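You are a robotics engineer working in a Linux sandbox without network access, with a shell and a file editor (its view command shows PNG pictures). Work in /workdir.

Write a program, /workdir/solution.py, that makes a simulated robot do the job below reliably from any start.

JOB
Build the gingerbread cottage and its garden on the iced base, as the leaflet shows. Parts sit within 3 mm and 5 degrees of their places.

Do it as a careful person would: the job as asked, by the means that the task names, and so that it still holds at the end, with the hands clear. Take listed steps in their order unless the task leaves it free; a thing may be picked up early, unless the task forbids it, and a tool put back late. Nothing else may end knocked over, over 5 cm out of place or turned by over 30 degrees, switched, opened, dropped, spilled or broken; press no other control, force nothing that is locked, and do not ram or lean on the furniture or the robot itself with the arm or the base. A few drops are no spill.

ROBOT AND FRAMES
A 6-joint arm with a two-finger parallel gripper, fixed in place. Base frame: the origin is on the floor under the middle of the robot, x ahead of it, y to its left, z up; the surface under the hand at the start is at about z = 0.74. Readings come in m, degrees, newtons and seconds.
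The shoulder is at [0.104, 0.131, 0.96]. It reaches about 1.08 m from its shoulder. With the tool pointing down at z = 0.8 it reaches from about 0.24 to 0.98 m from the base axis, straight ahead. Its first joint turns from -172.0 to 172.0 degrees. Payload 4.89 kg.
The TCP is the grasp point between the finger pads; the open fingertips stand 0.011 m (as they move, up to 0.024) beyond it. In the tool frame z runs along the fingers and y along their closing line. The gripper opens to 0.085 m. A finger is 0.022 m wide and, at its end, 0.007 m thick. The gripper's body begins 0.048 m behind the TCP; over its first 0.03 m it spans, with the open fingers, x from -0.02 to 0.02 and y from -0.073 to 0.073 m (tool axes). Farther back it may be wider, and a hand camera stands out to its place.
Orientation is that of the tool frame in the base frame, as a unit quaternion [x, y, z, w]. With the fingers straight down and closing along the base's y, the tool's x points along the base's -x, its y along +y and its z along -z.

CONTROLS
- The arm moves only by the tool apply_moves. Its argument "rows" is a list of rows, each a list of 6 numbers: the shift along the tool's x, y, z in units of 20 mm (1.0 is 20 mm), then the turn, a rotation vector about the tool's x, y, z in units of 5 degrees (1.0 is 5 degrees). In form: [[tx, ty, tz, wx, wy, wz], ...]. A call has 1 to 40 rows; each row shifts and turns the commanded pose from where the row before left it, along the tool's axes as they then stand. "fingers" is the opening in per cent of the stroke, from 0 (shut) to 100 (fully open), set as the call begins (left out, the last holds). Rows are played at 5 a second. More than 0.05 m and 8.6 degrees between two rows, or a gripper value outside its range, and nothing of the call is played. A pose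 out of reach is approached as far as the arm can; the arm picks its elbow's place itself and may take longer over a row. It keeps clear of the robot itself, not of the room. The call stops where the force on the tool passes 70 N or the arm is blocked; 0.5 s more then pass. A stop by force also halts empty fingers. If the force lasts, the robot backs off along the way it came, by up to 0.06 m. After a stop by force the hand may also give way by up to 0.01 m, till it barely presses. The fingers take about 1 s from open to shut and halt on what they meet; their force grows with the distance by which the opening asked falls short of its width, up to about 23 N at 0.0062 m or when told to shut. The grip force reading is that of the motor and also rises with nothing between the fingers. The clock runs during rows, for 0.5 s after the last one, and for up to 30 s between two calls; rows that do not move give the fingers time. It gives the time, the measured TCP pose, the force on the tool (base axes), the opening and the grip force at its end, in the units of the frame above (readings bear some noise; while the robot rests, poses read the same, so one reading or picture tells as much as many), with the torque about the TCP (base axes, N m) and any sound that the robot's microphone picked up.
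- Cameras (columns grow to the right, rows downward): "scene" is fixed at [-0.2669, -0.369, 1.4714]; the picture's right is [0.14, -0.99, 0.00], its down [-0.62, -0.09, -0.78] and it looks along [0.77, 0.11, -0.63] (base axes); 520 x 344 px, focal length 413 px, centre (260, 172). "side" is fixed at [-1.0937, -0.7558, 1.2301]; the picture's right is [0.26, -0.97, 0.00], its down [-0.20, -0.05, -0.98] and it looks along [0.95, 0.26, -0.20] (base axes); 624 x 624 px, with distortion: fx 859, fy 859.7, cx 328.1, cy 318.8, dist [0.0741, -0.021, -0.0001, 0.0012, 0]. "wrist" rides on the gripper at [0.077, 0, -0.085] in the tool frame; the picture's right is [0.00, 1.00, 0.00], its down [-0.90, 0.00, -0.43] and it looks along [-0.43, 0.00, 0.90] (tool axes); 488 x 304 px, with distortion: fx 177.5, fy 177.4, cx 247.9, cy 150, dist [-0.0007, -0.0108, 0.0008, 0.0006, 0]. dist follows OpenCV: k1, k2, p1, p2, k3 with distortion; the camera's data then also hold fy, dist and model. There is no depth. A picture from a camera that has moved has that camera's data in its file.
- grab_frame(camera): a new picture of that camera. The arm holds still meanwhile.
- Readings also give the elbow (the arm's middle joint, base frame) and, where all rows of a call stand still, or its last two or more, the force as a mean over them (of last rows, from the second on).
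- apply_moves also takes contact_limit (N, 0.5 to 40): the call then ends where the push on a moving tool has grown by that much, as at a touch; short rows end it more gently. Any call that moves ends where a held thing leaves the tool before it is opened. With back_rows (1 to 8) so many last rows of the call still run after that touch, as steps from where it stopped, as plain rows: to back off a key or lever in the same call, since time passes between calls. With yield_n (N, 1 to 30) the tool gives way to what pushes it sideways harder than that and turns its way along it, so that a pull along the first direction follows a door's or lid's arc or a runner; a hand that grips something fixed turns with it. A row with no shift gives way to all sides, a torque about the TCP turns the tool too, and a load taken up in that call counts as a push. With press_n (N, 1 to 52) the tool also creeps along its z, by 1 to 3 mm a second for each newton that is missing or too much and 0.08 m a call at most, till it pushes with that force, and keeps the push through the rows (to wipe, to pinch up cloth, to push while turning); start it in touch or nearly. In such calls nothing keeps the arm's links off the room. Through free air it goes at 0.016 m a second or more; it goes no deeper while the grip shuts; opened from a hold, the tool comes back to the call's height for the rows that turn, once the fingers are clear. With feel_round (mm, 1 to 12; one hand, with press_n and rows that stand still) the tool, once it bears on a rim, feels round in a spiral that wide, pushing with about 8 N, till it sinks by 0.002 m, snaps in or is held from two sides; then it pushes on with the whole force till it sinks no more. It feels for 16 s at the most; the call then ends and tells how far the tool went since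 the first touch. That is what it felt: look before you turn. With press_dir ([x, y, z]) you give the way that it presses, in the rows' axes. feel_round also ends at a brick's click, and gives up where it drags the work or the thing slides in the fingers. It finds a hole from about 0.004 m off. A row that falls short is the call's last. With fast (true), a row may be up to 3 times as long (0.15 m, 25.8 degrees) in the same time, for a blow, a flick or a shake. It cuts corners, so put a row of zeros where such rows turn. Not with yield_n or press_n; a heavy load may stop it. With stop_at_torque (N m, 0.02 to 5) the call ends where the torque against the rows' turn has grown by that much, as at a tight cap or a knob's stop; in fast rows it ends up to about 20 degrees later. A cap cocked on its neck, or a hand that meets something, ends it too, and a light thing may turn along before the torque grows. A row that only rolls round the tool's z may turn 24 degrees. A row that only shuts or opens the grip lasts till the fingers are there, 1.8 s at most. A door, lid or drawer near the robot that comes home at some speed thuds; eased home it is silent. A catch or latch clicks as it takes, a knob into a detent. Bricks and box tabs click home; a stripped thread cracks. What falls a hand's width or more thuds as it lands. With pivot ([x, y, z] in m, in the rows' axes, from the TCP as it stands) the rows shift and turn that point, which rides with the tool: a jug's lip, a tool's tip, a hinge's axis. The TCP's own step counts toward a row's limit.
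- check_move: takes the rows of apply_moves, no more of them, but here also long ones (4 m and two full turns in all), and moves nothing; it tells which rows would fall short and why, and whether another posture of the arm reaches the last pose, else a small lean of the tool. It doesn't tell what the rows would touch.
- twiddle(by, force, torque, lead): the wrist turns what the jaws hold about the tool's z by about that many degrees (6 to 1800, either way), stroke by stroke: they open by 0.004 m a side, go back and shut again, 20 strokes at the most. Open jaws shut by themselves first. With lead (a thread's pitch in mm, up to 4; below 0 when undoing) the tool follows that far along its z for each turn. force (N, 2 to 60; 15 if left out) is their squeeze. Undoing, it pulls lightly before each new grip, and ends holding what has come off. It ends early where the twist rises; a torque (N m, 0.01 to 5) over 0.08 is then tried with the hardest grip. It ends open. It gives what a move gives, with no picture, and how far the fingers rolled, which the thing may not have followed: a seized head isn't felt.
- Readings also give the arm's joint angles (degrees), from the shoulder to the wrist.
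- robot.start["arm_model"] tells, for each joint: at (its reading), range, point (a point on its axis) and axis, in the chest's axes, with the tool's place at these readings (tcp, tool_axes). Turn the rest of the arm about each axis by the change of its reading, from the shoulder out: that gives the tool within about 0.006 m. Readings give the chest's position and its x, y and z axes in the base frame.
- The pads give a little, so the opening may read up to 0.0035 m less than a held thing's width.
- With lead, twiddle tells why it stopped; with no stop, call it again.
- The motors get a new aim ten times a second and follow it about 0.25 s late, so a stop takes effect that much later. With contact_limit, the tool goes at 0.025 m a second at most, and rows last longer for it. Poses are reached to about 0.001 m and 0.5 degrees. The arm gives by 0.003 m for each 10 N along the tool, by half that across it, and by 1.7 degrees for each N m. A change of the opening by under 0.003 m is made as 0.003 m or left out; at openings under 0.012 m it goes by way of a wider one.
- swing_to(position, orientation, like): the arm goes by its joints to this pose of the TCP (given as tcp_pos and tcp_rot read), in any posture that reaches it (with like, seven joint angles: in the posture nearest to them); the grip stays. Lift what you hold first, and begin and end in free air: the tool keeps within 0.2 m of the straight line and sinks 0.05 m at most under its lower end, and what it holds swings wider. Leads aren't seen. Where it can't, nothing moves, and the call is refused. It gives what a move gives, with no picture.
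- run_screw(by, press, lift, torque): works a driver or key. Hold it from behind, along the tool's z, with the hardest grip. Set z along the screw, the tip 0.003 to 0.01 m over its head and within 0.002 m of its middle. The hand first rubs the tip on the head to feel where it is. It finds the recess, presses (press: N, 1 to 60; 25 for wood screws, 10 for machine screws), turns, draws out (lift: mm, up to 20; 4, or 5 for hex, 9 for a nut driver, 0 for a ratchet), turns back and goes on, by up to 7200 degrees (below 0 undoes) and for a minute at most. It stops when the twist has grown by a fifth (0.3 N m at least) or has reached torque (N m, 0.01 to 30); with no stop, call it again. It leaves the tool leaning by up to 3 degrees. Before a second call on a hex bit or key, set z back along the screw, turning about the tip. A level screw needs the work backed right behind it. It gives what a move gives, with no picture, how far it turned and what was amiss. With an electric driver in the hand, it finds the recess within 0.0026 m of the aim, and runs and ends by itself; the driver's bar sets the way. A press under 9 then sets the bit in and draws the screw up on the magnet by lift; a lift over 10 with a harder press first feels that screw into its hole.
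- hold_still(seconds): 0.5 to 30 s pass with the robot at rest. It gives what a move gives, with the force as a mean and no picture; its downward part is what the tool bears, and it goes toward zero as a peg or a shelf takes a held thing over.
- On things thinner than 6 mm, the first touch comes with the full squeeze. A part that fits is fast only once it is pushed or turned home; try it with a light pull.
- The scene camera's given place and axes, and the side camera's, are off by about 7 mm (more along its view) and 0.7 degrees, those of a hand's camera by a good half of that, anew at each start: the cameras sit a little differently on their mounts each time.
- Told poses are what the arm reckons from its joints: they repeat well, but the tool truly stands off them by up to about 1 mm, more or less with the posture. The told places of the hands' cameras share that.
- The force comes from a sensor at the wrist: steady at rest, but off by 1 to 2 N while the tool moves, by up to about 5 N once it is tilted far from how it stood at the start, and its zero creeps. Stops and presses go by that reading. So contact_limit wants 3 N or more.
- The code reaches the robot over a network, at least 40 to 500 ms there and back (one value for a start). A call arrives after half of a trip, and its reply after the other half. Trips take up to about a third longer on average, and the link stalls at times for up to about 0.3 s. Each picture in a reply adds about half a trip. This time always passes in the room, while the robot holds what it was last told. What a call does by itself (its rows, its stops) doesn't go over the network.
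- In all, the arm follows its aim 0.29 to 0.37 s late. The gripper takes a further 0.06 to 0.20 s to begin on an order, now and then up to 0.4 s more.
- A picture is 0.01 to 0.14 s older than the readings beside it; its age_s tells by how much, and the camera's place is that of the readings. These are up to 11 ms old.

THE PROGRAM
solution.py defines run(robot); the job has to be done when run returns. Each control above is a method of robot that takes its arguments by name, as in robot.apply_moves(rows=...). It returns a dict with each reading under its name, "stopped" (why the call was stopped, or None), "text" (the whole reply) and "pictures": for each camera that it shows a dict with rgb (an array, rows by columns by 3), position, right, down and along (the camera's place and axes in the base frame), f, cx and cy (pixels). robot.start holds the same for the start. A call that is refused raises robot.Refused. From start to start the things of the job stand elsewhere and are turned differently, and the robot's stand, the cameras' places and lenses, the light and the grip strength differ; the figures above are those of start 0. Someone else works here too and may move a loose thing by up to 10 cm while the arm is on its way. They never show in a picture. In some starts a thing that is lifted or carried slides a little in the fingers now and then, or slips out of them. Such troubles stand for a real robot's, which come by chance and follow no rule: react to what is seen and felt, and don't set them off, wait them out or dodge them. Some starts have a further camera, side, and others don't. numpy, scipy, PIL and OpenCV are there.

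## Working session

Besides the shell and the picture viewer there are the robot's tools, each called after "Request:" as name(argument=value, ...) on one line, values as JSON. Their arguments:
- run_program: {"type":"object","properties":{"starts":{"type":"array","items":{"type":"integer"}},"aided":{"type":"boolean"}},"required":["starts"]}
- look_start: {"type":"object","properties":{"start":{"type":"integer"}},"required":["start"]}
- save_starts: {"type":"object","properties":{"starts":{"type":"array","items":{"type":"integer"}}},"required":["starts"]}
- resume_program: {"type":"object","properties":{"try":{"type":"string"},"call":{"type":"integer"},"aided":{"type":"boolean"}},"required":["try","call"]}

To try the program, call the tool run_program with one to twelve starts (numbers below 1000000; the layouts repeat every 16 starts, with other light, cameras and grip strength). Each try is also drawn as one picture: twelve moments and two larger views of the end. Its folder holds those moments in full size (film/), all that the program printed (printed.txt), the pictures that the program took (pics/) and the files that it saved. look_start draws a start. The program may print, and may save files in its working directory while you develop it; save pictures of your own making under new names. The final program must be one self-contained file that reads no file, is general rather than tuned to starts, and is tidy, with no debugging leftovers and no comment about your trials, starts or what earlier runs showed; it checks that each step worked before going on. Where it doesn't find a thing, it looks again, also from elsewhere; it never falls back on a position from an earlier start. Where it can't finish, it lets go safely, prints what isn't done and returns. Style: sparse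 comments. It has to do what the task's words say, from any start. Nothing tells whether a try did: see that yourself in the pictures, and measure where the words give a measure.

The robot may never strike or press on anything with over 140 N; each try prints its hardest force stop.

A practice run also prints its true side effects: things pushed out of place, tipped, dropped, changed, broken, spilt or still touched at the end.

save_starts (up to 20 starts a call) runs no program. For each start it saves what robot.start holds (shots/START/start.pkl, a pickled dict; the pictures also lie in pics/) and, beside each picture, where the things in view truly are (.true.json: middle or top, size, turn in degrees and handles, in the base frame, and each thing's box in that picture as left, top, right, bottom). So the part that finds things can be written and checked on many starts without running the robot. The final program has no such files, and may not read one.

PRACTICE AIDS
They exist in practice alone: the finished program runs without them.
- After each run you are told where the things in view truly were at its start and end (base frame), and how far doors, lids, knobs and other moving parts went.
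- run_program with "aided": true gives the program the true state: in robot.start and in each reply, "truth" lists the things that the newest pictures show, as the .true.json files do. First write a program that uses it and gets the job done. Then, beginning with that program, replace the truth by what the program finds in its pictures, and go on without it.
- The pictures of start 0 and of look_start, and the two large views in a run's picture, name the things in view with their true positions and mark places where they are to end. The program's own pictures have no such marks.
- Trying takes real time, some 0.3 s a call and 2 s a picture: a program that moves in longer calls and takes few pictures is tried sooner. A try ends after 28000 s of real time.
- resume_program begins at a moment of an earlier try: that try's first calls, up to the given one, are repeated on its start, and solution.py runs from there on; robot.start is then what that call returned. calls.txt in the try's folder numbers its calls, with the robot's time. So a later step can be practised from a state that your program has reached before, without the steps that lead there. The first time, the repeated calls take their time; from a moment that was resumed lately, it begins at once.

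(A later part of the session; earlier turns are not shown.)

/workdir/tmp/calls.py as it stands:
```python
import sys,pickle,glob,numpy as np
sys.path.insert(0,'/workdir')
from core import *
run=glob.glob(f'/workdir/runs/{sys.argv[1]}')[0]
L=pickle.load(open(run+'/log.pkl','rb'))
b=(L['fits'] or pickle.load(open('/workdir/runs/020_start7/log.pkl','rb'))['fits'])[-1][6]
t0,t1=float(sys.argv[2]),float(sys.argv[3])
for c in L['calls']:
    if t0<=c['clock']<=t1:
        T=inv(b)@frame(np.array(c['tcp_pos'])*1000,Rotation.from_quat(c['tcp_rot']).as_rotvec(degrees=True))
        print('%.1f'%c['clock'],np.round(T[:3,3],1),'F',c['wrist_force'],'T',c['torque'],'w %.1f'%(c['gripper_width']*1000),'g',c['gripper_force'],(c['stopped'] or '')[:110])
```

Request:
run_program(starts=[52,53,54,55,56,57,58,59], aided=true)

```text
start 52: the program ran to its end; ended at 2809 s after 1227 calls; force stops 0; side effects: cottage front broken; picture: runs/047_start52/film.png
truly, at the start (base frame, m): gingerbread wall middle [0.739, -0.032, 0.783], turned -135.0 degrees; gingerbread wall middle [0.788, -0.081, 0.783], turned -135.0 degrees; door gable middle [0.841, -0.134, 0.809], turned -135.0 degrees; window gable middle [0.887, -0.18, 0.809], turned -135.0 degrees; gingerbread roof middle [0.364, -0.421, 0.763], turned -45.0 degrees; gingerbread roof middle [0.435, -0.491, 0.763], turned -45.0 degrees; striped candy stick middle [0.318, -0.537, 0.77], turned -135.0 degrees; notched tree biscuit middle [0.513, -0.548, 0.791], turned -135.0 degrees; pointed tree biscuit middle [0.442, -0.619, 0.802], turned -135.0 degrees; orange lollipop middle [0.827, -0.078, 0.76], turned -46.0 degrees; iced cottage base middle [0.598, -0.315, 0.759], turned -135.0 degrees; grey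 biscuit board middle [0.598, -0.315, 0.755], turned -135.0 degrees
truly, at the end (base frame, m): gingerbread wall middle [0.652, -0.267, 0.791], turned -45.0 degrees; gingerbread wall middle [0.593, -0.327, 0.791], turned 135.0 degrees; door gable middle [0.848, -0.137, 0.808], turned -134.0 degrees; window gable middle [0.722, -0.188, 0.809], turned -74.0 degrees; gingerbread roof middle [0.364, -0.421, 0.763], turned -45.0 degrees; gingerbread roof middle [0.435, -0.492, 0.763], turned -45.0 degrees; striped candy stick middle [0.318, -0.537, 0.77], turned -135.0 degrees; notched tree biscuit middle [0.513, -0.548, 0.791], turned -135.0 degrees; pointed tree biscuit middle [0.442, -0.619, 0.802], turned -135.0 degrees; orange lollipop middle [0.827, -0.079, 0.76], turned -47.0 degrees; grey biscuit board middle [0.598, -0.315, 0.755], turned -135.0 degrees; iced cottage base middle [0.598, -0.315, 0.759], turned -135.0 degrees; cottage leaflet middle [0.95, -0.44, 0.873], turned -116.0 degrees
                                                                                                                                                                                                                                                                                                                                                                                                                                                                                                                                                                                                                                                                                                                                                                                                                                                                                                                                                                                                                                                                                                                                                                                                                                                                                                                                                                                                                                       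                                                                                                                                                                                                                                                                                                                                                                                                                                                                                                                                                                                                                                                                                                                                                                                                                                                                                                                                                                                                
END t=2809 cpu 416 views 363 not done: ['window gable', 'door gable', 'left roof', 'right roof', 'candy stick', 'notched tree', 'pointed tree', 'lollipop']

start 53: the program ran to its end; ended at 2213 s after 1124 calls; force stops 0; side effects: none; picture: runs/047_start53/film.png
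truly, at the start (base frame, m): gingerbread wall middle [0.704, -0.138, 0.783], turned -135.0 degrees; gingerbread wall middle [0.753, -0.188, 0.783], turned -135.0 degrees; door gable middle [0.803, -0.237, 0.809], turned -135.0 degrees; window gable middle [0.852, -0.287, 0.809], turned -135.0 degrees; gingerbread roof middle [0.329, -0.527, 0.763], turned -45.0 degrees; gingerbread roof middle [0.399, -0.598, 0.763], turned -45.0 degrees; striped candy stick middle [0.283, -0.644, 0.77], turned -135.0 degrees; notched tree biscuit middle [0.477, -0.654, 0.791], turned -135.0 degrees; pointed tree biscuit middle [0.406, -0.725, 0.802], turned -135.0 degrees; orange lollipop middle [0.546, -0.215, 0.756], turned 75.0 degrees; iced cottage base middle [0.562, -0.421, 0.759], turned -135.0 degrees; grey biscuit board middle [0.562, -0.421, 0.755], turned -135.0 degrees
truly, at the end (base frame, m): gingerbread wall middle [0.617, -0.374, 0.791], turned 135.0 degrees; gingerbread wall middle [0.558, -0.433, 0.791], turned 135.0 degrees; door gable middle [0.559, -0.374, 0.827], turned 45.0 degrees; window gable middle [0.616, -0.431, 0.827], turned -135.0 degrees; gingerbread roof middle [0.614, -0.376, 0.867], turned 45.0 degrees; gingerbread roof middle [0.561, -0.429, 0.867], turned -135.0 degrees; striped candy stick middle [0.588, -0.402, 0.892], turned -135.0 degrees; notched tree biscuit middle [0.482, -0.451, 0.799], turned -135.0 degrees; pointed tree biscuit middle [0.482, -0.451, 0.81], turned 135.0 degrees; orange lollipop middle [0.479, -0.477, 0.807], turned 4.0 degrees; iced cottage base middle [0.562, -0.421, 0.759], turned -135.0 degrees; grey biscuit board middle [0.562, -0.421, 0.755], turned -135.0 degrees
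                                                                                                                                                                                                                                                                                                                                                                                                                                                                                                                                                                                                                                                                                                                                                                                                                                                                                                                                                                                                                                                                                                                                                                                                                                                                                                                                                                                                                                                                                                                                                                                                                                                                                                                                                                                                                                                                                                                                                                                                                                                                                                                                                                                                                                                                                                                                                                                                                                                                                                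                                               
END t=2213 cpu 170 views 388 not done: ['lollipop']

start 54: the program ran to its end; ended at 730 s after 316 calls; force stops 0; side effects: none; picture: runs/047_start54/film.png
truly, at the start (base frame, m): gingerbread wall middle [0.668, -0.103, 0.783], turned -135.0 degrees; gingerbread wall middle [0.718, -0.152, 0.783], turned -135.0 degrees; door gable middle [0.767, -0.202, 0.809], turned -135.0 degrees; window gable middle [0.817, -0.251, 0.809], turned -135.0 degrees; gingerbread roof middle [0.279, -0.473, 0.763], turned 107.0 degrees; gingerbread roof middle [0.188, -0.631, 0.763], turned -134.0 degrees; striped candy stick middle [0.247, -0.608, 0.77], turned -135.0 degrees; notched tree biscuit middle [0.442, -0.619, 0.791], turned -135.0 degrees; pointed tree biscuit middle [0.371, -0.689, 0.802], turned -135.0 degrees; orange lollipop middle [0.687, -0.418, 0.758], turned -102.0 degrees; iced cottage base middle [0.527, -0.385, 0.759], turned -135.0 degrees; grey biscuit board middle [0.527, -0.385, 0.755], turned -135.0 degrees
truly, at the end (base frame, m): gingerbread wall middle [0.581, -0.338, 0.791], turned 135.0 degrees; gingerbread wall middle [0.522, -0.397, 0.791], turned 135.0 degrees; door gable middle [0.767, -0.202, 0.809], turned -135.0 degrees; window gable middle [0.365, -0.564, 0.753], turned 54.0 degrees; gingerbread roof middle [0.279, -0.473, 0.763], turned 106.0 degrees; gingerbread roof middle [0.188, -0.631, 0.763], turned -134.0 degrees; striped candy stick middle [0.247, -0.608, 0.77], turned -135.0 degrees; notched tree biscuit middle [0.442, -0.619, 0.791], turned -135.0 degrees; pointed tree biscuit middle [0.371, -0.689, 0.802], turned -135.0 degrees; orange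 lollipop middle [0.688, -0.411, 0.758], turned -96.0 degrees; iced cottage base middle [0.527, -0.385, 0.759], turned -135.0 degrees; grey biscuit board middle [0.527, -0.385, 0.755], turned -135.0 degrees
                                                                                                                                                                                                                                                                                                                                                                                                                                                                                                                                                                                                                                                                                                                                                                                                                                                                                                                                                                                                                                                                                                                                                                                                                                                                                                                                                                                                                                                                                                                                                                                                                                                                                                                                                                                                                                                                                                                                                                                                                                                                                                                                                                                                                                                                                 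                                                                                                                                                        
END t=730 cpu 87 views 106 not done: ['window gable', 'door gable', 'left roof', 'right roof', 'candy stick', 'notched tree', 'pointed tree', 'lollipop']

start 55: the program ran to its end; ended at 1390 s after 691 calls; force stops 0; side effects: none; picture: runs/047_start55/film.png
truly, at the start (base frame, m): gingerbread wall middle [0.633, 0.004, 0.783], turned -135.0 degrees; gingerbread wall middle [0.682, -0.046, 0.783], turned -135.0 degrees; door gable middle [0.732, -0.095, 0.809], turned -135.0 degrees; window gable middle [0.781, -0.145, 0.809], turned -135.0 degrees; gingerbread roof middle [0.258, -0.385, 0.763], turned -45.0 degrees; gingerbread roof middle [0.329, -0.456, 0.763], turned -45.0 degrees; striped candy stick middle [0.212, -0.502, 0.77], turned -135.0 degrees; notched tree biscuit middle [0.407, -0.513, 0.791], turned -135.0 degrees; pointed tree biscuit middle [0.336, -0.583, 0.802], turned -135.0 degrees; orange lollipop middle [0.739, -0.249, 0.756], turned -112.0 degrees
truly, at the end (base frame, m): gingerbread wall middle [0.546, -0.232, 0.791], turned 135.0 degrees; gingerbread wall middle [0.486, -0.291, 0.791], turned 135.0 degrees; door gable middle [0.488, -0.233, 0.827], turned 45.0 degrees; window gable middle [0.544, -0.29, 0.827], turned -135.0 degrees; gingerbread roof middle [0.543, -0.236, 0.867], turned 45.0 degrees; gingerbread roof middle [0.489, -0.288, 0.867], turned -135.0 degrees; striped candy stick middle [0.516, -0.262, 0.892], turned -135.0 degrees; notched tree biscuit middle [0.412, -0.31, 0.799], turned -134.0 degrees; pointed tree biscuit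 middle [0.412, -0.31, 0.81], turned 135.0 degrees; orange lollipop middle [0.471, -0.375, 0.798], turned 120.0 degrees; iced cottage base middle [0.491, -0.279, 0.759], turned -135.0 degrees; grey biscuit board middle [0.491, -0.279, 0.755], turned -135.0 degrees; cottage leaflet middle [0.865, -0.395, 0.873], turned -147.0 degrees
                                                                                                                                                                                                                                                                                                                                                                                                                                                                                                                                                                                                                                                                                                                                                                                                                                                                                                                                                                                                                                                                                                                                                                                                                                                                                                                                                                                                                                                                                                                                                                                                                                                                                                                                                                                                                                                                                                                                                                                                                                                                                                                                                 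                                                                                                                                                                                                                                                                                                                                                                                                        
END t=1390 cpu 100 views 185 not done: []

start 56: the program ran to its end; ended at 1355 s after 609 calls; force stops 0; side effects: none; picture: runs/047_start56/film.png
truly, at the start (base frame, m): gingerbread wall middle [0.633, -0.138, 0.783], turned -135.0 degrees; gingerbread wall middle [0.682, -0.187, 0.783], turned -135.0 degrees; door gable middle [0.732, -0.237, 0.809], turned -135.0 degrees; window gable middle [0.781, -0.286, 0.809], turned -135.0 degrees; gingerbread roof middle [0.258, -0.527, 0.763], turned -45.0 degrees; gingerbread roof middle [0.329, -0.598, 0.763], turned -45.0 degrees; striped candy stick middle [0.212, -0.643, 0.77], turned -135.0 degrees; notched tree biscuit middle [0.407, -0.654, 0.791], turned -135.0 degrees; pointed tree biscuit middle [0.336, -0.725, 0.802], turned -135.0 degrees; orange lollipop middle [0.688, -0.359, 0.76], turned 63.0 degrees; iced cottage base middle [0.491, -0.421, 0.759], turned -135.0 degrees; grey biscuit board middle [0.491, -0.421, 0.755], turned -135.0 degrees
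truly, at the end (base frame, m): gingerbread wall middle [0.546, -0.374, 0.791], turned 135.0 degrees; gingerbread wall middle [0.487, -0.433, 0.791], turned 135.0 degrees; door gable middle [0.488, -0.375, 0.827], turned -135.0 degrees; window gable middle [0.545, -0.432, 0.827], turned -135.0 degrees; gingerbread roof middle [0.543, -0.377, 0.867], turned 45.0 degrees; gingerbread roof middle [0.49, -0.43, 0.867], turned -135.0 degrees; striped candy stick middle [0.516, -0.402, 0.892], turned 45.0 degrees; notched tree biscuit middle [0.412, -0.451, 0.799], turned -135.0 degrees; pointed tree biscuit middle [0.412, -0.45, 0.81], turned 135.0 degrees; orange lollipop middle [0.47, -0.515, 0.798], turned -60.0 degrees; iced cottage base middle [0.491, -0.421, 0.759], turned -135.0 degrees; grey biscuit board middle [0.491, -0.421, 0.755], turned -135.0 degrees
                                                                                                                                                                                                                                                                                                                                                                                                                                                                                                                                                                                                                                                                                                                                                                                                                                                                                                                                                                                                                                                                                                                                                                                                                                                                                                                                                                                                                                                                                                                                                                                    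                                                                                                                                                                                                                                                                                                                                                                                                                                                                                                                                                                                                                                                                                                                                                                                                                                                                                                                                                                     
END t=1355 cpu 104 views 171 not done: []

start 57: the program ran to its end; ended at 1280 s after 589 calls; force stops 0; side effects: none; picture: runs/047_start57/film.png
truly, at the start (base frame, m): gingerbread wall middle [0.704, -0.067, 0.783], turned -135.0 degrees; gingerbread wall middle [0.753, -0.117, 0.783], turned -135.0 degrees; door gable middle [0.803, -0.166, 0.809], turned -135.0 degrees; window gable middle [0.852, -0.216, 0.809], turned -135.0 degrees; gingerbread roof middle [0.329, -0.456, 0.763], turned -45.0 degrees; gingerbread roof middle [0.399, -0.527, 0.763], turned -45.0 degrees; striped candy stick middle [0.283, -0.573, 0.77], turned -135.0 degrees; notched tree biscuit middle [0.477, -0.583, 0.791], turned -135.0 degrees; pointed tree biscuit middle [0.406, -0.654, 0.802], turned -135.0 degrees; orange lollipop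 middle [0.735, -0.242, 0.76], turned -150.0 degrees
truly, at the end (base frame, m): gingerbread wall middle [0.617, -0.303, 0.791], turned 135.0 degrees; gingerbread wall middle [0.558, -0.362, 0.791], turned 135.0 degrees; door gable middle [0.559, -0.303, 0.827], turned -135.0 degrees; window gable middle [0.616, -0.361, 0.827], turned -135.0 degrees; gingerbread roof middle [0.615, -0.307, 0.867], turned 45.0 degrees; gingerbread roof middle [0.561, -0.358, 0.867], turned -135.0 degrees; striped candy stick middle [0.588, -0.331, 0.892], turned 45.0 degrees; notched tree biscuit middle [0.482, -0.381, 0.799], turned 45.0 degrees; pointed tree biscuit middle [0.483, -0.381, 0.81], turned 135.0 degrees; orange lollipop middle [0.54, -0.444, 0.798], turned 120.0 degrees; iced cottage base middle [0.562, -0.35, 0.759], turned -135.0 degrees; grey biscuit board middle [0.562, -0.35, 0.755], turned -135.0 degrees; cottage leaflet middle [0.88, -0.44, 0.873], turned -140.0 degrees
                                                                                                                                                                                                                                                                                                                                                                                                                                                                                                                                                                                                                                                                                                                                                                                                                                                                                                                                                                                                                                                                                                                                                                                                                                                                                                                                                                                                                                                            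                                                                                                                                                                                                                                                                                                                                                                                                                                                                                                                                                                                                                                                                                                                                                                                                                                                                                                                                                                                                                                                                                              
END t=1280 cpu 79 views 157 not done: []

start 58: the program ran to its end; ended at 1601 s after 848 calls; force stops 0; side effects: cottage lolly on the floor; picture: runs/047_start58/film.png
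truly, at the start (base frame, m): gingerbread wall middle [0.739, -0.103, 0.783], turned -135.0 degrees; gingerbread wall middle [0.788, -0.152, 0.783], turned -135.0 degrees; door gable middle [0.838, -0.202, 0.809], turned -135.0 degrees; window gable middle [0.887, -0.251, 0.809], turned -135.0 degrees; gingerbread roof middle [0.364, -0.491, 0.763], turned -45.0 degrees; gingerbread roof middle [0.435, -0.562, 0.763], turned -45.0 degrees; striped candy stick middle [0.318, -0.608, 0.77], turned -135.0 degrees; notched tree biscuit middle [0.513, -0.619, 0.791], turned -135.0 degrees; pointed tree biscuit middle [0.442, -0.689, 0.802], turned -135.0 degrees; orange lollipop middle [0.746, -0.023, 0.754], turned -172.0 degrees; iced cottage base middle [0.598, -0.385, 0.759], turned -135.0 degrees; grey biscuit board middle [0.598, -0.385, 0.755], turned -135.0 degrees
truly, at the end (base frame, m): gingerbread wall middle [0.652, -0.338, 0.791], turned 135.0 degrees; gingerbread wall middle [0.593, -0.398, 0.791], turned -45.0 degrees; door gable middle [0.595, -0.339, 0.827], turned 45.0 degrees; window gable middle [0.652, -0.396, 0.827], turned -135.0 degrees; gingerbread roof middle [0.65, -0.341, 0.867], turned 45.0 degrees; gingerbread roof middle [0.597, -0.395, 0.867], turned -135.0 degrees; striped candy stick middle [0.623, -0.367, 0.892], turned -135.0 degrees; notched tree biscuit middle [0.518, -0.416, 0.799], turned -135.0 degrees; pointed tree biscuit middle [0.518, -0.416, 0.81], turned 135.0 degrees; orange lollipop middle [0.601, 0.105, 0.01], turned 87.0 degrees; iced cottage base middle [0.598, -0.385, 0.759], turned -135.0 degrees; grey biscuit board middle [0.598, -0.385, 0.755], turned -135.0 degrees
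                                                                                                                                                                                                                                                                                                                                                                                                                                                                                                                                                                                                                                                                                                                                                                                                                                                                                                                                                                                                                                                                                                                                                                                                                                                                                                                                                                                                                                                                                                                                                                                                                                                                                                                                                                                                                                                                                                                                                                                                                                                                                                                                                                                                                                                                                                                                                                                                                                                                                                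                                               
END t=1601 cpu 102 views 283 not done: ['lollipop']

start 59: the program ran to its end; ended at 2232 s after 1065 calls; force stops 0; side effects: none; picture: runs/047_start59/film.png
truly, at the start (base frame, m): gingerbread wall middle [0.704, -0.067, 0.783], turned -135.0 degrees; gingerbread wall middle [0.753, -0.117, 0.783], turned -135.0 degrees; door gable middle [0.803, -0.166, 0.809], turned -135.0 degrees; window gable middle [0.852, -0.216, 0.809], turned -135.0 degrees; gingerbread roof middle [0.299, -0.452, 0.763], turned 103.0 degrees; gingerbread roof middle [0.4, -0.527, 0.763], turned -45.0 degrees; striped candy stick middle [0.283, -0.573, 0.77], turned -135.0 degrees; notched tree biscuit middle [0.477, -0.583, 0.791], turned -135.0 degrees; pointed tree biscuit middle [0.407, -0.654, 0.802], turned -135.0 degrees; orange lollipop middle [0.669, -0.227, 0.76], turned 104.0 degrees
truly, at the end (base frame, m): gingerbread wall middle [0.617, -0.304, 0.791], turned -45.0 degrees; gingerbread wall middle [0.557, -0.363, 0.791], turned 135.0 degrees; door gable middle [0.559, -0.306, 0.827], turned -135.0 degrees; window gable middle [0.616, -0.363, 0.827], turned -135.0 degrees; gingerbread roof middle [0.613, -0.307, 0.867], turned -135.0 degrees; gingerbread roof middle [0.56, -0.36, 0.867], turned -135.0 degrees; striped candy stick middle [0.587, -0.333, 0.892], turned -135.0 degrees; notched tree biscuit middle [0.483, -0.38, 0.799], turned -135.0 degrees; pointed tree biscuit middle [0.483, -0.38, 0.81], turned 135.0 degrees; orange lollipop middle [0.64, -0.188, 0.76], turned -77.0 degrees; iced cottage base middle [0.562, -0.35, 0.759], turned -135.0 degrees; grey biscuit board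 middle [0.562, -0.35, 0.755], turned -135.0 degrees
                                                                                                                                                                                                                                                                                                                                                                                                                                                                                                                                                                                                                                                                                                                                                                                                                                                                                                                                                                                                                                                                                                                                                                                                                                                                                                                                                                                                                                                                                                                                                                                                                                                                                                                                                                                                                                                                                                                                                                                                                                                                                                                                                                                                                                                                                                                                                                                                                                           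                                                                                                    
END t=2232 cpu 218 views 327 not done: ['lollipop']
```

```bash
cd /workdir; python3 tmp/ev.py 047; for d in runs/047*; do echo "## $d"; grep -E '^[a-zA-Z]|Error' $d/printed.txt | grep -v '^TRUE\|dev drop\|^FOUND.*tilt 0 normal 90' | cut -c1-110 | uniq -c | sed 's/^ *1 //; s/^ *//' | grep -v '^FOUND' | head -32; done
```

```text
047_start52 door 286.7 loll 416.5/80 notc 203.2 poin 284.3 roofR 255.3 stic 406.5 wallL 0.2 wallR 0.6 wind 155.6
047_start53 door 0.8 loll 73.4/162 notc 0.3 poin 0.3 roofL 0.9 roofR 0.6 stic 1.6 wallL 0.8 wallR 0.9 wind 0.9
047_start54 door 280.3 loll 199.2/75 notc 203.5 poin 283.7 roofR 425.1 stic 406.9 wallL 0.3 wallR 0.4 wind 137.6
047_start55 door 0.3 loll 1.3/1 notc 0.6 poin 0.6 roofL 0.9 roofR 0.8 stic 0.7 wallL 0.2 wallR 0.6 wind 0.5
047_start56 door 0.3 loll 0.6/0 notc 0.5 poin 1.2 roofL 0.6 roofR 0.7 stic 1.1 wallL 0.7 wallR 0.6 wind 0.9
047_start57 door 1.1 loll 1.2/0 notc 0.7 poin 1.0 roofL 2.0 roofR 0.8 stic 1.8 wallL 0.6 wallR 0.8 wind 0.9
047_start58 door 1.1 loll 982.0/79 notc 0.5 poin 0.5 roofL 1.4 roofR 1.5 stic 1.1 wallL 0.1 wallR 0.8 wind 1.5
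047_start59 door 2.0 loll 277.8/80 notc 0.8 poin 0.8 roofL 1.1 roofR 1.4 stic 0.9 wallL 1.5 wallR 1.0 wind 2.6
door [-0.3  0.3  0. ] [0.8 0.7 0. ]
loll [ 0.1 -0.1 -0.3] [0.1 1.  0. ]
notc [-0.1  0.3  0. ] [0.4 0.3 0. ]
poin [-0.3  0.3  0. ] [0.4 0.5 0. ]
roofL [-0.2  0.8 -0. ] [0.7 0.6 0. ]
roofR [ 0.1  0.3 -0. ] [0.7 0.6 0. ]
stic [-0.6 -0.  -0.5] [0.8 0.4 0. ]
wallL [0.2 0.4 0. ] [0.3 0.5 0. ]
wallR [-0.   0.4  0. ] [0.4 0.4 0. ]
wind [-0.   0.9  0. ] [0.7 0.8 0. ]
## runs/047_start52
DROPPED right wall at [-6.  5. 68.]
DROPPED left wall at [-269.  -76.   73.]
DROPPED window gable at [-206.   90.   99.]
window gable: the fingers did not close on it
window gable: it slipped out of the fingers
window gable: the fingers did not close on it
window gable: it slipped out of the fingers
window gable: the fingers met something
window gable: the fingers did not close on it
window gable: it slipped out of the fingers
3 window gable: the fingers met something
Stopped: the window gable could not be put in its place. Not done: window gable, door gable, left roof, right 
END t=2809 cpu 416 views 363 not done: ['window gable', 'door gable', 'left roof', 'right roof', 'candy stick'
## runs/047_start53
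DROPPED right wall at [-6.  5. 66.]
DROPPED left wall at [-259.  -67.   72.]
DROPPED window gable at [-30.  53. 155.]
DROPPED door gable at [-31. -74. 139.]
DROPPED left roof at [  60. -105.   41.]
DROPPED right roof at [100.   6. 103.]
DROPPED candy stick at [112.   2.  50.]
DROPPED notched tree at [179.  19.  81.]
DROPPED pointed tree at [101.  18.  92.]
DROPPED lollipop at [102.  67. 129.]
2 lollipop: it was not found
lollipop: the hand has no room to take it
lollipop: it was not found
Stopped: the lollipop could not be put in its place. Not done: lollipop
END t=2213 cpu 170 views 388 not done: ['lollipop']
## runs/047_start54
DROPPED right wall at [11.  7. 57.]
DROPPED left wall at [-118.    5.   73.]
DROPPED window gable at [-30.  81. 149.]
window gable: the fingers did not close on it
19 window gable: no spot is free to put it down
Stopped: the window gable could not be put in its place. Not done: window gable, door gable, left roof, right 
END t=730 cpu 87 views 106 not done: ['window gable', 'door gable', 'left roof', 'right roof', 'candy stick', 
## runs/047_start55
DROPPED right wall at [-79.   5.  74.]
right wall: the fingers met something
DROPPED left wall at [-238.  -53.   73.]
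DROPPED window gable at [-30.  82. 106.]
DROPPED door gable at [-217.  -29.   99.]
DROPPED left roof at [ -91. -115.   39.]
DROPPED right roof at [ 66.  -6. 131.]
DROPPED candy stick at [99.  5. 50.]
DROPPED notched tree at [127.  -5.  82.]
DROPPED pointed tree at [100.  18. 125.]
DROPPED lollipop at [ 63. 112.  54.]
The cottage and its garden are built.
END t=1390 cpu 100 views 185 not done: []
## runs/047_start56
DROPPED right wall at [-5.  5. 72.]
DROPPED left wall at [-72.   6.  64.]
DROPPED window gable at [-57.  82.  99.]
DROPPED door gable at [-31. -73. 113.]
DROPPED left roof at [199. -91.  41.]
DROPPED right roof at [100.   5.  41.]
DROPPED candy stick at [235. -18.  51.]
candy stick: the hand has no room to take it
DROPPED notched tree at [ 82. -35.  65.]
DROPPED pointed tree at [155.  18.  92.]
DROPPED lollipop at [-172.  103.   51.]
The cottage and its garden are built.
END t=1355 cpu 104 views 171 not done: []
## runs/047_start57
DROPPED right wall at [11.  7. 64.]
DROPPED left wall at [-259.  -68.   93.]
DROPPED window gable at [-152.   83.   98.]
DROPPED door gable at [-138.  -74.  119.]
DROPPED left roof at [-119. -118.   42.]
DROPPED right roof at [ 58.  -6. 131.]
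DROPPED candy stick at [220. -16.  50.]
DROPPED notched tree at [114.  -5.  81.]
DROPPED pointed tree at [145.  18.  92.]
lollipop: it is no longer there
DROPPED lollipop at [-171.   67.   51.]
The cottage and its garden are built.
END t=1280 cpu 79 views 157 not done: []
## runs/047_start58
DROPPED right wall at [-104.    5.   73.]
DROPPED left wall at [-101.    5.   73.]
DROPPED window gable at [-30.  45. 144.]
DROPPED door gable at [-248.   -4.   99.]
DROPPED left roof at [  47. -104.   40.]
DROPPED right roof at [ 72.  -4. 130.]
DROPPED candy stick at [221. -15.  50.]
DROPPED notched tree at [ 82. -34.  65.]
DROPPED pointed tree at [155.  18.  92.]
DROPPED lollipop at [-360. -152.  155.]
3 lollipop: it was not found
Stopped: the lollipop could not be put in its place. Not done: lollipop
END t=1601 cpu 102 views 283 not done: ['lollipop']
## runs/047_start59
DROPPED right wall at [-5.  5. 67.]
DROPPED left wall at [-106.    5.   92.]
DROPPED window gable at [-30.  82.  99.]
DROPPED door gable at [-30. -74. 138.]
DROPPED left roof at [ 119. -114.   40.]
DROPPED right roof at [ 71.  -6. 129.]
DROPPED candy stick at [ 99.   5. 152.]
DROPPED notched tree at [166.  -5.  81.]
DROPPED pointed tree at [176.  25.  92.]
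12 lollipop: the fingers met something
left roof: the fingers met something
left roof: it is no longer there
9 lollipop: the fingers met something
Stopped: the lollipop could not be put in its place. Not done: lollipop
END t=2232 cpu 218 views 327 not done: ['lollipop']
```

```bash
cd /workdir; awk '/DROPPED window/{f=1} f' runs/047_start52/printed.txt | grep -E '^(FOUND|TRUE|window|== (fetch|stand|rear|put))|grip |rest at|grasped|!!' | cut -c1-150 | head -110
```

```text
window gable: dev drop
FOUND window gable [-241.    54.4   49.7] tilt 34 normal 56
TRUE  window gable [-240.8   53.9   50.1] tilt 34
== fetch window gable t=458 cpu 43 call 222
  grip Clasp w 7 [0.0, 0.0, 102.0] [-180.0, 0.0, 0.0] tilt 34
window gable: the fingers did not close on it
FOUND window gable [-222.5   46.4   52.9] tilt 29 normal 61
TRUE  window gable [-221.7   46.1   52.1] tilt 30
== fetch window gable t=622 cpu 62 call 300
  grip Pinch w 9.9 [75.0, 20.7, 74.0] [-96.8, -116.4, 67.8] tilt 40
  grasped w 9.4 g 20.2 held [29.4, -0.4, 102.8] [96.7, 116.1, -67.9]
== rear_up window gable t=644 cpu 65 call 308
== put window gable t=650 cpu 69 call 311
== stand_up window gable t=650 cpu 69 call 311
  rest at [-180.0, 0.0, 0.0] [-0.0, -0.0, -120.0]
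== fetch window gable t=682 cpu 74 call 322
  grip Clasp w 7 [0.0, 0.0, 102.0] [0.0, 180.0, 0.0] tilt 1
  grasped w 5.8 g 10.8 held [-0.3, -0.4, 102.3] [-0.2, 180.0, 0.0]
== put window gable t=701 cpu 75 call 329
  !! t=702.9 ['stopped in row 5: the held thing left the tool; the commanded pose is now the measured one']
window gable: it slipped out of the fingers
FOUND window gable [-126.2  -31.9   20.3] tilt 78 normal 13
TRUE  window gable [-126.1  -32.2   20.1] tilt 78
== fetch window gable t=732 cpu 79 call 344
  grip Pinch w 13.8 [54.5, 24.9, 7.0] [69.3, -69.3, 69.3] tilt 13
  grasped w 13.3 g 10.9 held [-7.4, 54.1, 21.0] [-69.5, 69.1, -69.0]
== put window gable t=770 cpu 89 call 361
== stand_up window gable t=770 cpu 89 call 361
  rest at [126.7, 41.7, 21.5] [84.9, -35.2, -35.2]
FOUND window gable [84.3  0.5 20.7] tilt 90 normal 0
TRUE  window gable [84.5 -0.7 21.1] tilt 90
== fetch window gable t=830 cpu 98 call 383
  grip Pinch w 9.9 [73.4, 23.4, 72.4] [-93.9, -122.0, 78.8] tilt 55
window gable: the fingers did not close on it
== fetch window gable t=891 cpu 99 call 406
  grip Pinch w 9.9 [71.8, 25.4, 70.8] [90.0, 127.3, -90.0] tilt 45
  grasped w 8.6 g 21.5 held [54.0, -0.5, 88.2] [89.6, 127.5, -89.7]
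== rear_up window gable t=914 cpu 100 call 416
== put window gable t=923 cpu 104 call 419
== stand_up window gable t=923 cpu 104 call 419
  rest at [-180.0, 0.0, 0.0] [-0.0, -0.0, -120.0]
FOUND window gable [-214.9    1.7   12.4] tilt 82 normal 9
TRUE  window gable [-214.6    0.9   13.1] tilt 82
== fetch window gable t=1060 cpu 127 call 472
  grip Pinch w 9.9 [73.4, 23.4, 72.4] [-93.9, -122.0, 78.8] tilt 48
  grasped w 9.7 g 21.6 held [43.4, -1.2, 95.5] [93.6, 122.5, -78.8]
== rear_up window gable t=1081 cpu 128 call 480
== put window gable t=1090 cpu 132 call 483
== stand_up window gable t=1090 cpu 132 call 483
  rest at [-180.0, 0.0, 0.0] [-0.0, -0.0, -120.0]
== fetch window gable t=1121 cpu 137 call 494
  grip Clasp w 7 [0.0, 0.0, 102.0] [-180.0, 0.0, 0.0] tilt 0
  grasped w 5.8 g 36.8 held [-0.4, 0.1, 101.8] [180.0, 0.1, -0.1]
== put window gable t=1135 cpu 137 call 501
  !! t=1136.8 ['stopped in row 6: the held thing left the tool; the commanded pose is now the measured one']
window gable: it slipped out of the fingers
FOUND window gable [-128.9  -31.2   19.5] tilt 78 normal 13
TRUE  window gable [-128.9  -32.2   20.1] tilt 79
== fetch window gable t=1159 cpu 142 call 515
  grip Pinch w 13.8 [-54.5, 24.9, 7.0] [69.3, -69.3, 69.3] tilt 13
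window gable: the fingers met something
== fetch window gable t=1196 cpu 145 call 531
  grip Pinch w 13.8 [54.5, 27.2, 3.0] [54.3, -54.3, 77.6] tilt 32
  grasped w 13.3 g 11.9 held [-9.5, 54.3, 20.3] [-54.0, 54.3, -77.6]
== put window gable t=1233 cpu 154 call 548
== stand_up window gable t=1233 cpu 154 call 548
  rest at [126.7, 41.7, 21.5] [84.9, -35.2, -35.2]
FOUND window gable [84.3  0.2 20.4] tilt 90 normal 0
TRUE  window gable [84.5 -0.7 21.1] tilt 90
== fetch window gable t=1300 cpu 163 call 574
  grip Pinch w 9.9 [68.6, 24.7, 67.6] [41.8, 100.8, -100.8] tilt 0
  grasped w 10.1 g 16.2 held [95.6, -1.2, 24.9] [-42.3, -100.8, 100.6]
== put window gable t=1329 cpu 167 call 584
== stand_up window gable t=1329 cpu 167 call 584
  rest at [126.7, 41.7, 21.5] [84.9, -35.2, -35.2]
FOUND window gable [85.   1.6 20.5] tilt 90 normal 0
TRUE  window gable [85.2  1.4 21.1] tilt 90
== fetch window gable t=1381 cpu 174 call 610
  grip Pinch w 13.8 [54.5, 24.9, 7.0] [69.3, -69.3, 69.3] tilt 0
  grasped w 13.3 g 12.0 held [-6.5, 54.4, 20.7] [-69.3, 69.3, -69.4]
== put window gable t=1425 cpu 183 call 629
== stand_up window gable t=1425 cpu 183 call 629
  rest at [126.7, 41.7, 21.5] [84.9, -35.2, -35.2]
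FOUND window gable [84.   1.8 20.8] tilt 90 normal 0
TRUE  window gable [84.5  0.7 21.1] tilt 90
== fetch window gable t=1470 cpu 192 call 651
  grip Pinch w 13.8 [-54.5, 24.9, 7.0] [69.3, -69.3, 69.3] tilt 0
  grasped w 13.3 g 14.8 held [-6.9, -54.5, 23.1] [-69.0, 69.8, -69.3]
== put window gable t=1520 cpu 205 call 672
== stand_up window gable t=1520 cpu 205 call 672
  rest at [126.7, 41.7, 21.5] [84.9, -35.2, -35.2]
FOUND window gable [83.7  2.8 20.5] tilt 90 normal 0
TRUE  window gable [84.5  2.1 21.1] tilt 90
== fetch window gable t=1574 cpu 214 call 698
  grip Pinch w 9.9 [71.4, 27.0, 70.4] [62.4, 113.4, -98.0] tilt 20
window gable: the fingers did not close on it
== fetch window gable t=1631 cpu 216 call 719
  grip Pinch w 13.8 [54.5, 27.2, 3.0] [54.3, -54.3, 77.6] tilt 21
  grasped w 13.3 g 14.6 held [-10.8, 54.5, 21.0] [-54.2, 54.5, -77.4]
== put window gable t=1662 cpu 221 call 736
== stand_up window gable t=1662 cpu 221 call 736
  rest at [126.7, 41.7, 21.5] [84.9, -35.2, -35.2]
FOUND window gable [83.9  0.5 21.7] tilt 89 normal 1
TRUE  window gable [84.5 -0.7 21.1] tilt 90
== fetch window gable t=1704 cpu 229 call 758
  grip Pinch w 13.8 [-54.5, 27.2, 3.0] [54.3, -54.3, 77.6] tilt 21
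  grasped w 13.3 g 10.7 held [-11.5, -54.5, 22.7] [-53.8, 54.3, -77.7]
== put window gable t=1750 cpu 241 call 777
== stand_up window gable t=1750 cpu 241 call 777
  rest at [126.7, 41.7, 21.5] [84.9, -35.2, -35.2]
```

```bash
cd /workdir && echo 54; awk '/DROPPED window/{f=1} f' runs/047_start54/printed.txt | grep -E '^(FOUND|TRUE|window|== (fetch|stand|rear|put))|grip |rest at|grasped|!!|  T v' | cut -c1-150 | head -30; echo 59; awk '/DROPPED pointed/{f=1} f' runs/047_start59/printed.txt | grep -A14 -m3 '== confirm lollipop' | cut -c1-170 | tail -32; echo 58; grep -B22 'DROPPED lolli' runs/047_start58/printed.txt | cut -c1-170
```

```text
54
window gable: dev drop
FOUND window gable [-28.5 176.    7.4] tilt 105 normal 18
TRUE  window gable [-28.2 175.9   8.6] tilt 105
== fetch window gable t=452 cpu 32 call 212
  grip Pinch w 13.8 [-54.5, 24.9, 7.0] [69.3, -69.3, 69.3] tilt 18
window gable: the fingers did not close on it
FOUND window gable [-25.8 183.7  -0.7] tilt 97 normal 7
TRUE  window gable [-25.4 182.9   0.6] tilt 96
== fetch window gable t=614 cpu 44 call 286
  grip Pinch w 9.9 [-68.6, 24.7, 67.6] [84.9, 35.2, -35.2] tilt 7
  grasped w 10.1 g 15.8 held [95.8, 0.5, 20.6] [-85.2, -35.2, 35.1]
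  T v102 true-est [ 2.1 -5.3 -8.3] tilt 89
  T v103 true-est [ 0.8 -0.9 -1.3] tilt 88
  T v104 true-est [ 0.5 -1.2  0.1] tilt 88
  T v105 true-est [ 0.2 -0.6  0.2] tilt 88
== put window gable t=664 cpu 58 call 305
== stand_up window gable t=664 cpu 58 call 305
window gable: no spot is free to put it down
== put window gable t=672 cpu 59 call 306
== stand_up window gable t=672 cpu 59 call 306
window gable: no spot is free to put it down
== put window gable t=675 cpu 61 call 307
== stand_up window gable t=675 cpu 61 call 307
window gable: no spot is free to put it down
== put window gable t=679 cpu 62 call 308
== stand_up window gable t=679 cpu 62 call 308
window gable: no spot is free to put it down
== put window gable t=683 cpu 64 call 309
== stand_up window gable t=683 cpu 64 call 309
window gable: no spot is free to put it down
59
== confirm lollipop t=1217 cpu 107 call 603
== confirm lollipop t=1217 cpu 107 call 603
  fit#178 BALL v[164, 165] 0.81 by [-0.2, -0.4, 0.2] [0.0, 0.0, 0.0] at [-194.4, -62.1, 15.7] [0.0, 0.0, 135.4]
  fit#179 LOLLIPOP v[164, 165] 0.74 by [-0.2, -0.2, -0.0] [0.9, 1.7, 0.0] at [-194.4, -61.8, 15.8] [114.0, 2.4, -136.5]
== fetch lollipop t=1227 cpu 107 call 607
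  grip Grip w 28.5 [-12.3, 1.2, 10.0] [-26.4, 134.3, -21.2] tilt 36
  fit#180 BALL v[166] 0.94 by [0.7, 0.4, 0.2] [0.0, -0.0, 0.0] at [-194.7, -62.3, 15.2] [114.0, 2.4, -136.5]
  feel left 14.37 [ -0.1   0.2 -14.4] stop [-0.8 -0.7  1.9] w 42.8 g 0.2
lollipop: the fingers met something
  feel left 0.00 [0.1 0.  0.1]  [-2.4 -1.6  1. ] w 42.8 g 0.1
  feel left 0.00 [ 0.1 -0.2 -0.5]  [-1.7 -1.1  0.2] w 42.8 g 0.0
== confirm left roof t=1243 cpu 109 call 614
  fit#181 ROOF v[167] 0.55 by [0.1, -0.0, 0.0] [-0.0, -0.0, -0.7] at [-59.7, 7.0, 106.4] [-68.6, -0.4, 165.7]
== confirm right roof t=1250 cpu 109 call 616
  fit#182 ROOF v[168] 0.95 by [1.4, -0.3, -0.1] [-0.0, 0.1, -0.0] at [-2.3, 5.7, 108.2] [-0.0, 45.1, -0.0]
== confirm candy stick t=1254 cpu 109 call 618
--
== confirm lollipop t=1259 cpu 110 call 620
== confirm lollipop t=1259 cpu 110 call 620
  fit#184 BALL v[170, 171] 0.70 by [-0.7, 0.3, 0.1] [0.0, 0.0, 0.0] at [-194.2, -62.3, 14.8] [0.0, 0.0, 135.4]
  fit#185 LOLLIPOP v[170, 171] 0.72 by [0.0, -0.1, -0.2] [1.5, 1.3, -0.0] at [-194.0, -62.2, 14.7] [112.8, 3.6, -136.0]
== fetch lollipop t=1266 cpu 110 call 624
  grip Grip w 28.5 [-14.0, 0.5, 7.4] [-24.7, 122.8, -19.8] tilt 24
  fit#186 BALL v[172] 0.96 by [0.3, 0.2, 0.2] [0.0, 0.0, -0.0] at [-194.3, -62.5, 14.5] [112.8, 3.6, -136.0]
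  feel left 13.70 [  0.1   0.3 -13.7] stop [-0.8 -1.2  2.3] w 42.8 g 0.3
lollipop: the fingers met something
  feel left 0.00 [-0.1 -0.1 -0.2]  [-1.5 -1.2  0.6] w 42.8 g 0.1
  feel left 0.00 [-0.3  0.2 -1. ]  [-1.2 -0.9  0.2] w 42.8 g 0.1
== confirm left roof t=1281 cpu 112 call 630
  fit#187 ROOF v[173] 0.61 by [0.5, 0.0, 0.0] [-0.0, -0.0, 0.5] at [-59.9, 7.0, 106.1] [-68.5, -0.6, 165.4]
  fit#188 ROOF v[173, 174] 0.72 by [-0.6, -0.1, 0.1] [-0.0, -0.0, -0.1] at [-59.1, 7.1, 106.9] [-68.8, -0.1, 166.2]
== confirm right roof t=1290 cpu 113 call 634
58
  feel left 0.00 [-0.3 -0.1 -0.4]  [-0.2 -0.2 -0.3] w 23.9 g 0.1
  grasped w 6.8 g 2.3 held [0.4, 0.1, 107.9] [0.4, -179.9, 0.0]
== put pointed tree t=1057 cpu 86 call 524
  feel left 0.00 [-0.7 -0.3 -1.1]  [ 0.1 -0.5  1.4] w 6.8 g 2.0
  touch-down: held [0.4, 0.0, 107.5] [-0.0, -180.0, -0.0]
  T v134 true-est [-0.2  0.3  1.6] tilt 0
  fit#132 POINTED_TREE v[134] 0.64 by [0.0, 0.2, 0.0] [0.1, -0.0, -0.1] at [99.8, 18.3, 106.0] [0.1, -0.2, 90.1]
  fit#133 BASE_TOP v[134] 0.99 by [0.0, 0.6, -0.1] [0.0, 0.0, 0.0] at [0.0, 0.6, -0.1] [0.0, 0.0, 0.0]
  feel left 2.56 [-0.  -0.5 -2.6] stop [ 0.  -0.3  0.4] w 6.8 g 2.2
== confirm pointed tree t=1082 cpu 86 call 533
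  fit#134 POINTED_TREE v[135] 0.79 by [0.9, 1.0, -0.9] [0.5, -0.3, 0.6] at [76.9, -33.6, 7.1] [0.2, -0.1, 90.6]
== confirm lollipop t=1084 cpu 86 call 535
== confirm lollipop t=1084 cpu 86 call 535
  fit#135 BALL v[136, 137] 0.73 by [0.8, -0.7, -0.6] [0.0, 0.0, 0.0] at [-374.7, -173.8, 4.4] [0.0, 0.0, 135.2]
  fit#136 LOLLIPOP v[136, 137] 0.75 by [-0.0, 0.2, -0.1] [-0.8, 1.3, 0.0] at [-374.5, -173.8, 4.4] [91.9, 51.0, -92.2]
== fetch lollipop t=1094 cpu 87 call 539
  grip Grip w 28.5 [-12.0, 3.1, 9.9] [-8.0, 136.9, -20.6] tilt 48
  fit#137 BALL v[138] 0.88 by [-0.3, 0.2, -0.0] [0.0, 0.0, 0.0] at [-374.3, -173.9, 4.8] [91.9, 51.0, -92.2]
  feel left 0.00 [0.  0.  0.3]  [-1.4  1.7 -0.4] w 42.8 g 0.0
  grasped w 27.6 g 10.0 held [-2.0, -0.1, 15.5] [7.8, -137.1, 20.9]
== put lollipop t=1110 cpu 88 call 546
  !! t=1116.9 ['heard: thud, thud, thud']
DROPPED lollipop at [-360. -152.  155.]
```

```bash
cd /workdir && grep -n '!!' runs/047_start52/printed.txt | cut -c1-170; python3 tmp/calls.py 047_start52 682 706; python3 tmp/calls.py 047_start52 1121 1140; awk '/fetch window gable t=1704/{f=1} f' runs/047_start52/printed.txt | grep -E '^(FOUND|window)|grip |rest at|!!' | cut -c1-120 | tail -42
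```

```text
241:  !! t=702.9 ['stopped in row 5: the held thing left the tool; the commanded pose is now the measured one']
376:  !! t=1136.8 ['stopped in row 6: the held thing left the tool; the commanded pose is now the measured one']
595:  !! t=1831.8 ['stopped in row 3: the held thing left the tool; the commanded pose is now the measured one']
682.1 [-192.5   -6.3  146.9] F [1.0, 0.6, 0.7] T [-0.06, 0.13, -0.01] w 23.8 g 0.1 
690.6 [-177.6   -4.7  153.8] F [0.3, 0.1, 0.0] T [0.01, 0.03, 0.0] w 23.8 g 0.0 
692.7 [-177.6   -4.6  146.5] F [0.2, 0.0, 0.5] T [0.02, 0.0, 0.02] w 23.8 g 0.0 
695.5 [-177.9   -4.3  102.5] F [0.8, 0.3, -0.1] T [-0.03, 0.08, 0.0] w 23.8 g 0.1 
697.2 [-177.8   -4.4  102.4] F [1.0, 0.8, 0.0] T [-0.09, 0.11, 0.0] w 13.7 g 0.0 
699.3 [-177.8   -4.4  102.4] F [0.5, 0.6, -0.1] T [-0.06, 0.11, 0.01] w 5.8 g 10.8 
701.0 [-177.6   -5.1  119.6] F [0.7, -0.1, -0.4] T [0.01, 0.09, -0.01] w 5.8 g 10.8 
702.9 [-177.6   -5.1  177.1] F [0.2, -0.1, 0.1] T [0.02, 0.0, -0.01] w 3.6 g 0.0 stopped in row 5: the held thing left the tool; the commanded pose is now the measured one
704.6 [-177.7   -5.1  176.8] F [0.3, -0.1, -0.4] T [0.02, 0.02, -0.01] w 21.6 g 0.1 
1124.0 [-179.1   -2.6  154.4] F [1.6, -0.1, 0.0] T [0.02, 0.21, 0.02] w 22.7 g 0.0 
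1126.2 [-179.3   -2.6  146.1] F [0.2, -0.3, 0.5] T [0.04, 0.0, 0.02] w 22.7 g 0.0 
1128.9 [-179.3   -2.7  101.8] F [0.7, 0.3, 0.0] T [-0.04, 0.07, 0.01] w 22.7 g 0.0 
1130.4 [-179.3   -2.7  101.9] F [1.0, 0.4, 0.3] T [-0.07, 0.11, 0.01] w 14.0 g 0.1 
1132.9 [-179.2   -2.7  101.9] F [0.8, 0.1, -0.2] T [-0.04, 0.13, 0.0] w 5.8 g 36.8 
1134.6 [-179.2   -3.   120.1] F [0.8, 0.0, -0.9] T [-0.01, 0.09, -0.01] w 5.8 g 37.0 
1136.8 [-179.2   -2.6  188.6] F [0.0, -0.1, -0.7] T [0.01, -0.03, -0.02] w 4.0 g 0.2 stopped in row 6: the held thing left the tool; the commanded pose is now the measured one
1138.5 [-179.3   -2.5  188.6] F [0.2, -0.4, -0.3] T [0.06, 0.0, -0.01] w 22.0 g 0.0 
  grip Pinch w 13.8 [-54.5, 27.2, 3.0] [54.3, -54.3, 77.6] tilt 21
  rest at [126.7, 41.7, 21.5] [84.9, -35.2, -35.2]
FOUND window gable [85.1  0.3 20.9] tilt 89 normal 1
  grip Pinch w 9.9 [70.5, 26.6, 69.5] [78.8, 122.0, -93.9] tilt 34
  !! t=1831.8 ['stopped in row 3: the held thing left the tool; the commanded pose is now the measured one']
window gable: it slipped out of the fingers
FOUND window gable [89.4  5.5 20.6] tilt 90 normal 0
  grip Pinch w 9.9 [-68.6, 24.7, 67.6] [84.9, 35.2, -35.2] tilt 0
  rest at [142.0, 15.3, 21.5] [75.7, -58.1, -58.1]
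FOUND window gable [85.5  1.2 20.3] tilt 90 normal 0
  grip Pinch w 9.9 [73.4, 23.4, 72.4] [-93.9, -122.0, 78.8] tilt 55
  rest at [-180.0, 0.0, 0.0] [-0.0, -0.0, -120.0]
FOUND window gable [-126.2  -30.9   20.2] tilt 78 normal 13
  grip Pinch w 13.8 [-54.5, 27.2, 3.0] [54.3, -54.3, 77.6] tilt 33
window gable: the fingers met something
  grip Pinch w 13.8 [-54.5, 26.8, 4.2] [42.9, -42.9, 82.4] tilt 47
window gable: the fingers met something
  grip Pinch w 13.8 [-54.5, 25.5, 2.3] [35.2, -35.2, 84.9] tilt 57
window gable: the fingers met something
  grip Pinch w 13.8 [54.5, 24.9, 7.0] [69.3, -69.3, 69.3] tilt 13
  rest at [126.7, 41.7, 21.5] [84.9, -35.2, -35.2]
FOUND window gable [84.3  0.3 20.8] tilt 89 normal 1
  grip Pinch w 13.8 [54.5, 26.8, 4.2] [42.9, -42.9, 82.4] tilt 36
  rest at [126.7, 41.7, 21.5] [84.9, -35.2, -35.2]
FOUND window gable [84.   1.2 21. ] tilt 89 normal 1
  grip Pinch w 13.8 [-54.5, 26.8, 4.2] [42.9, -42.9, 82.4] tilt 36
  rest at [126.7, 41.7, 21.5] [84.9, -35.2, -35.2]
FOUND window gable [86.   0.5 20.4] tilt 90 normal 0
  grip Pinch w 13.8 [54.5, 25.5, 2.3] [35.2, -35.2, 84.9] tilt 45
  rest at [126.7, 41.7, 21.5] [84.9, -35.2, -35.2]
FOUND window gable [83.3  1.3 20.5] tilt 90 normal 0
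  grip Pinch w 13.8 [-54.5, 25.5, 2.3] [35.2, -35.2, 84.9] tilt 45
  rest at [126.7, 41.7, 21.5] [84.9, -35.2, -35.2]
FOUND window gable [88.6 -0.5 20.3] tilt 90 normal 0
  grip Pinch w 9.9 [-68.6, 24.7, 67.6] [84.9, 35.2, -35.2] tilt 0
  rest at [142.0, 15.3, 21.5] [75.7, -58.1, -58.1]
FOUND window gable [86.   0.8 20. ] tilt 90 normal 0
  grip Pinch w 9.9 [71.8, 25.4, 70.8] [90.0, 127.3, -90.0] tilt 45
  rest at [-180.0, 0.0, 0.0] [-0.0, -0.0, -120.0]
```

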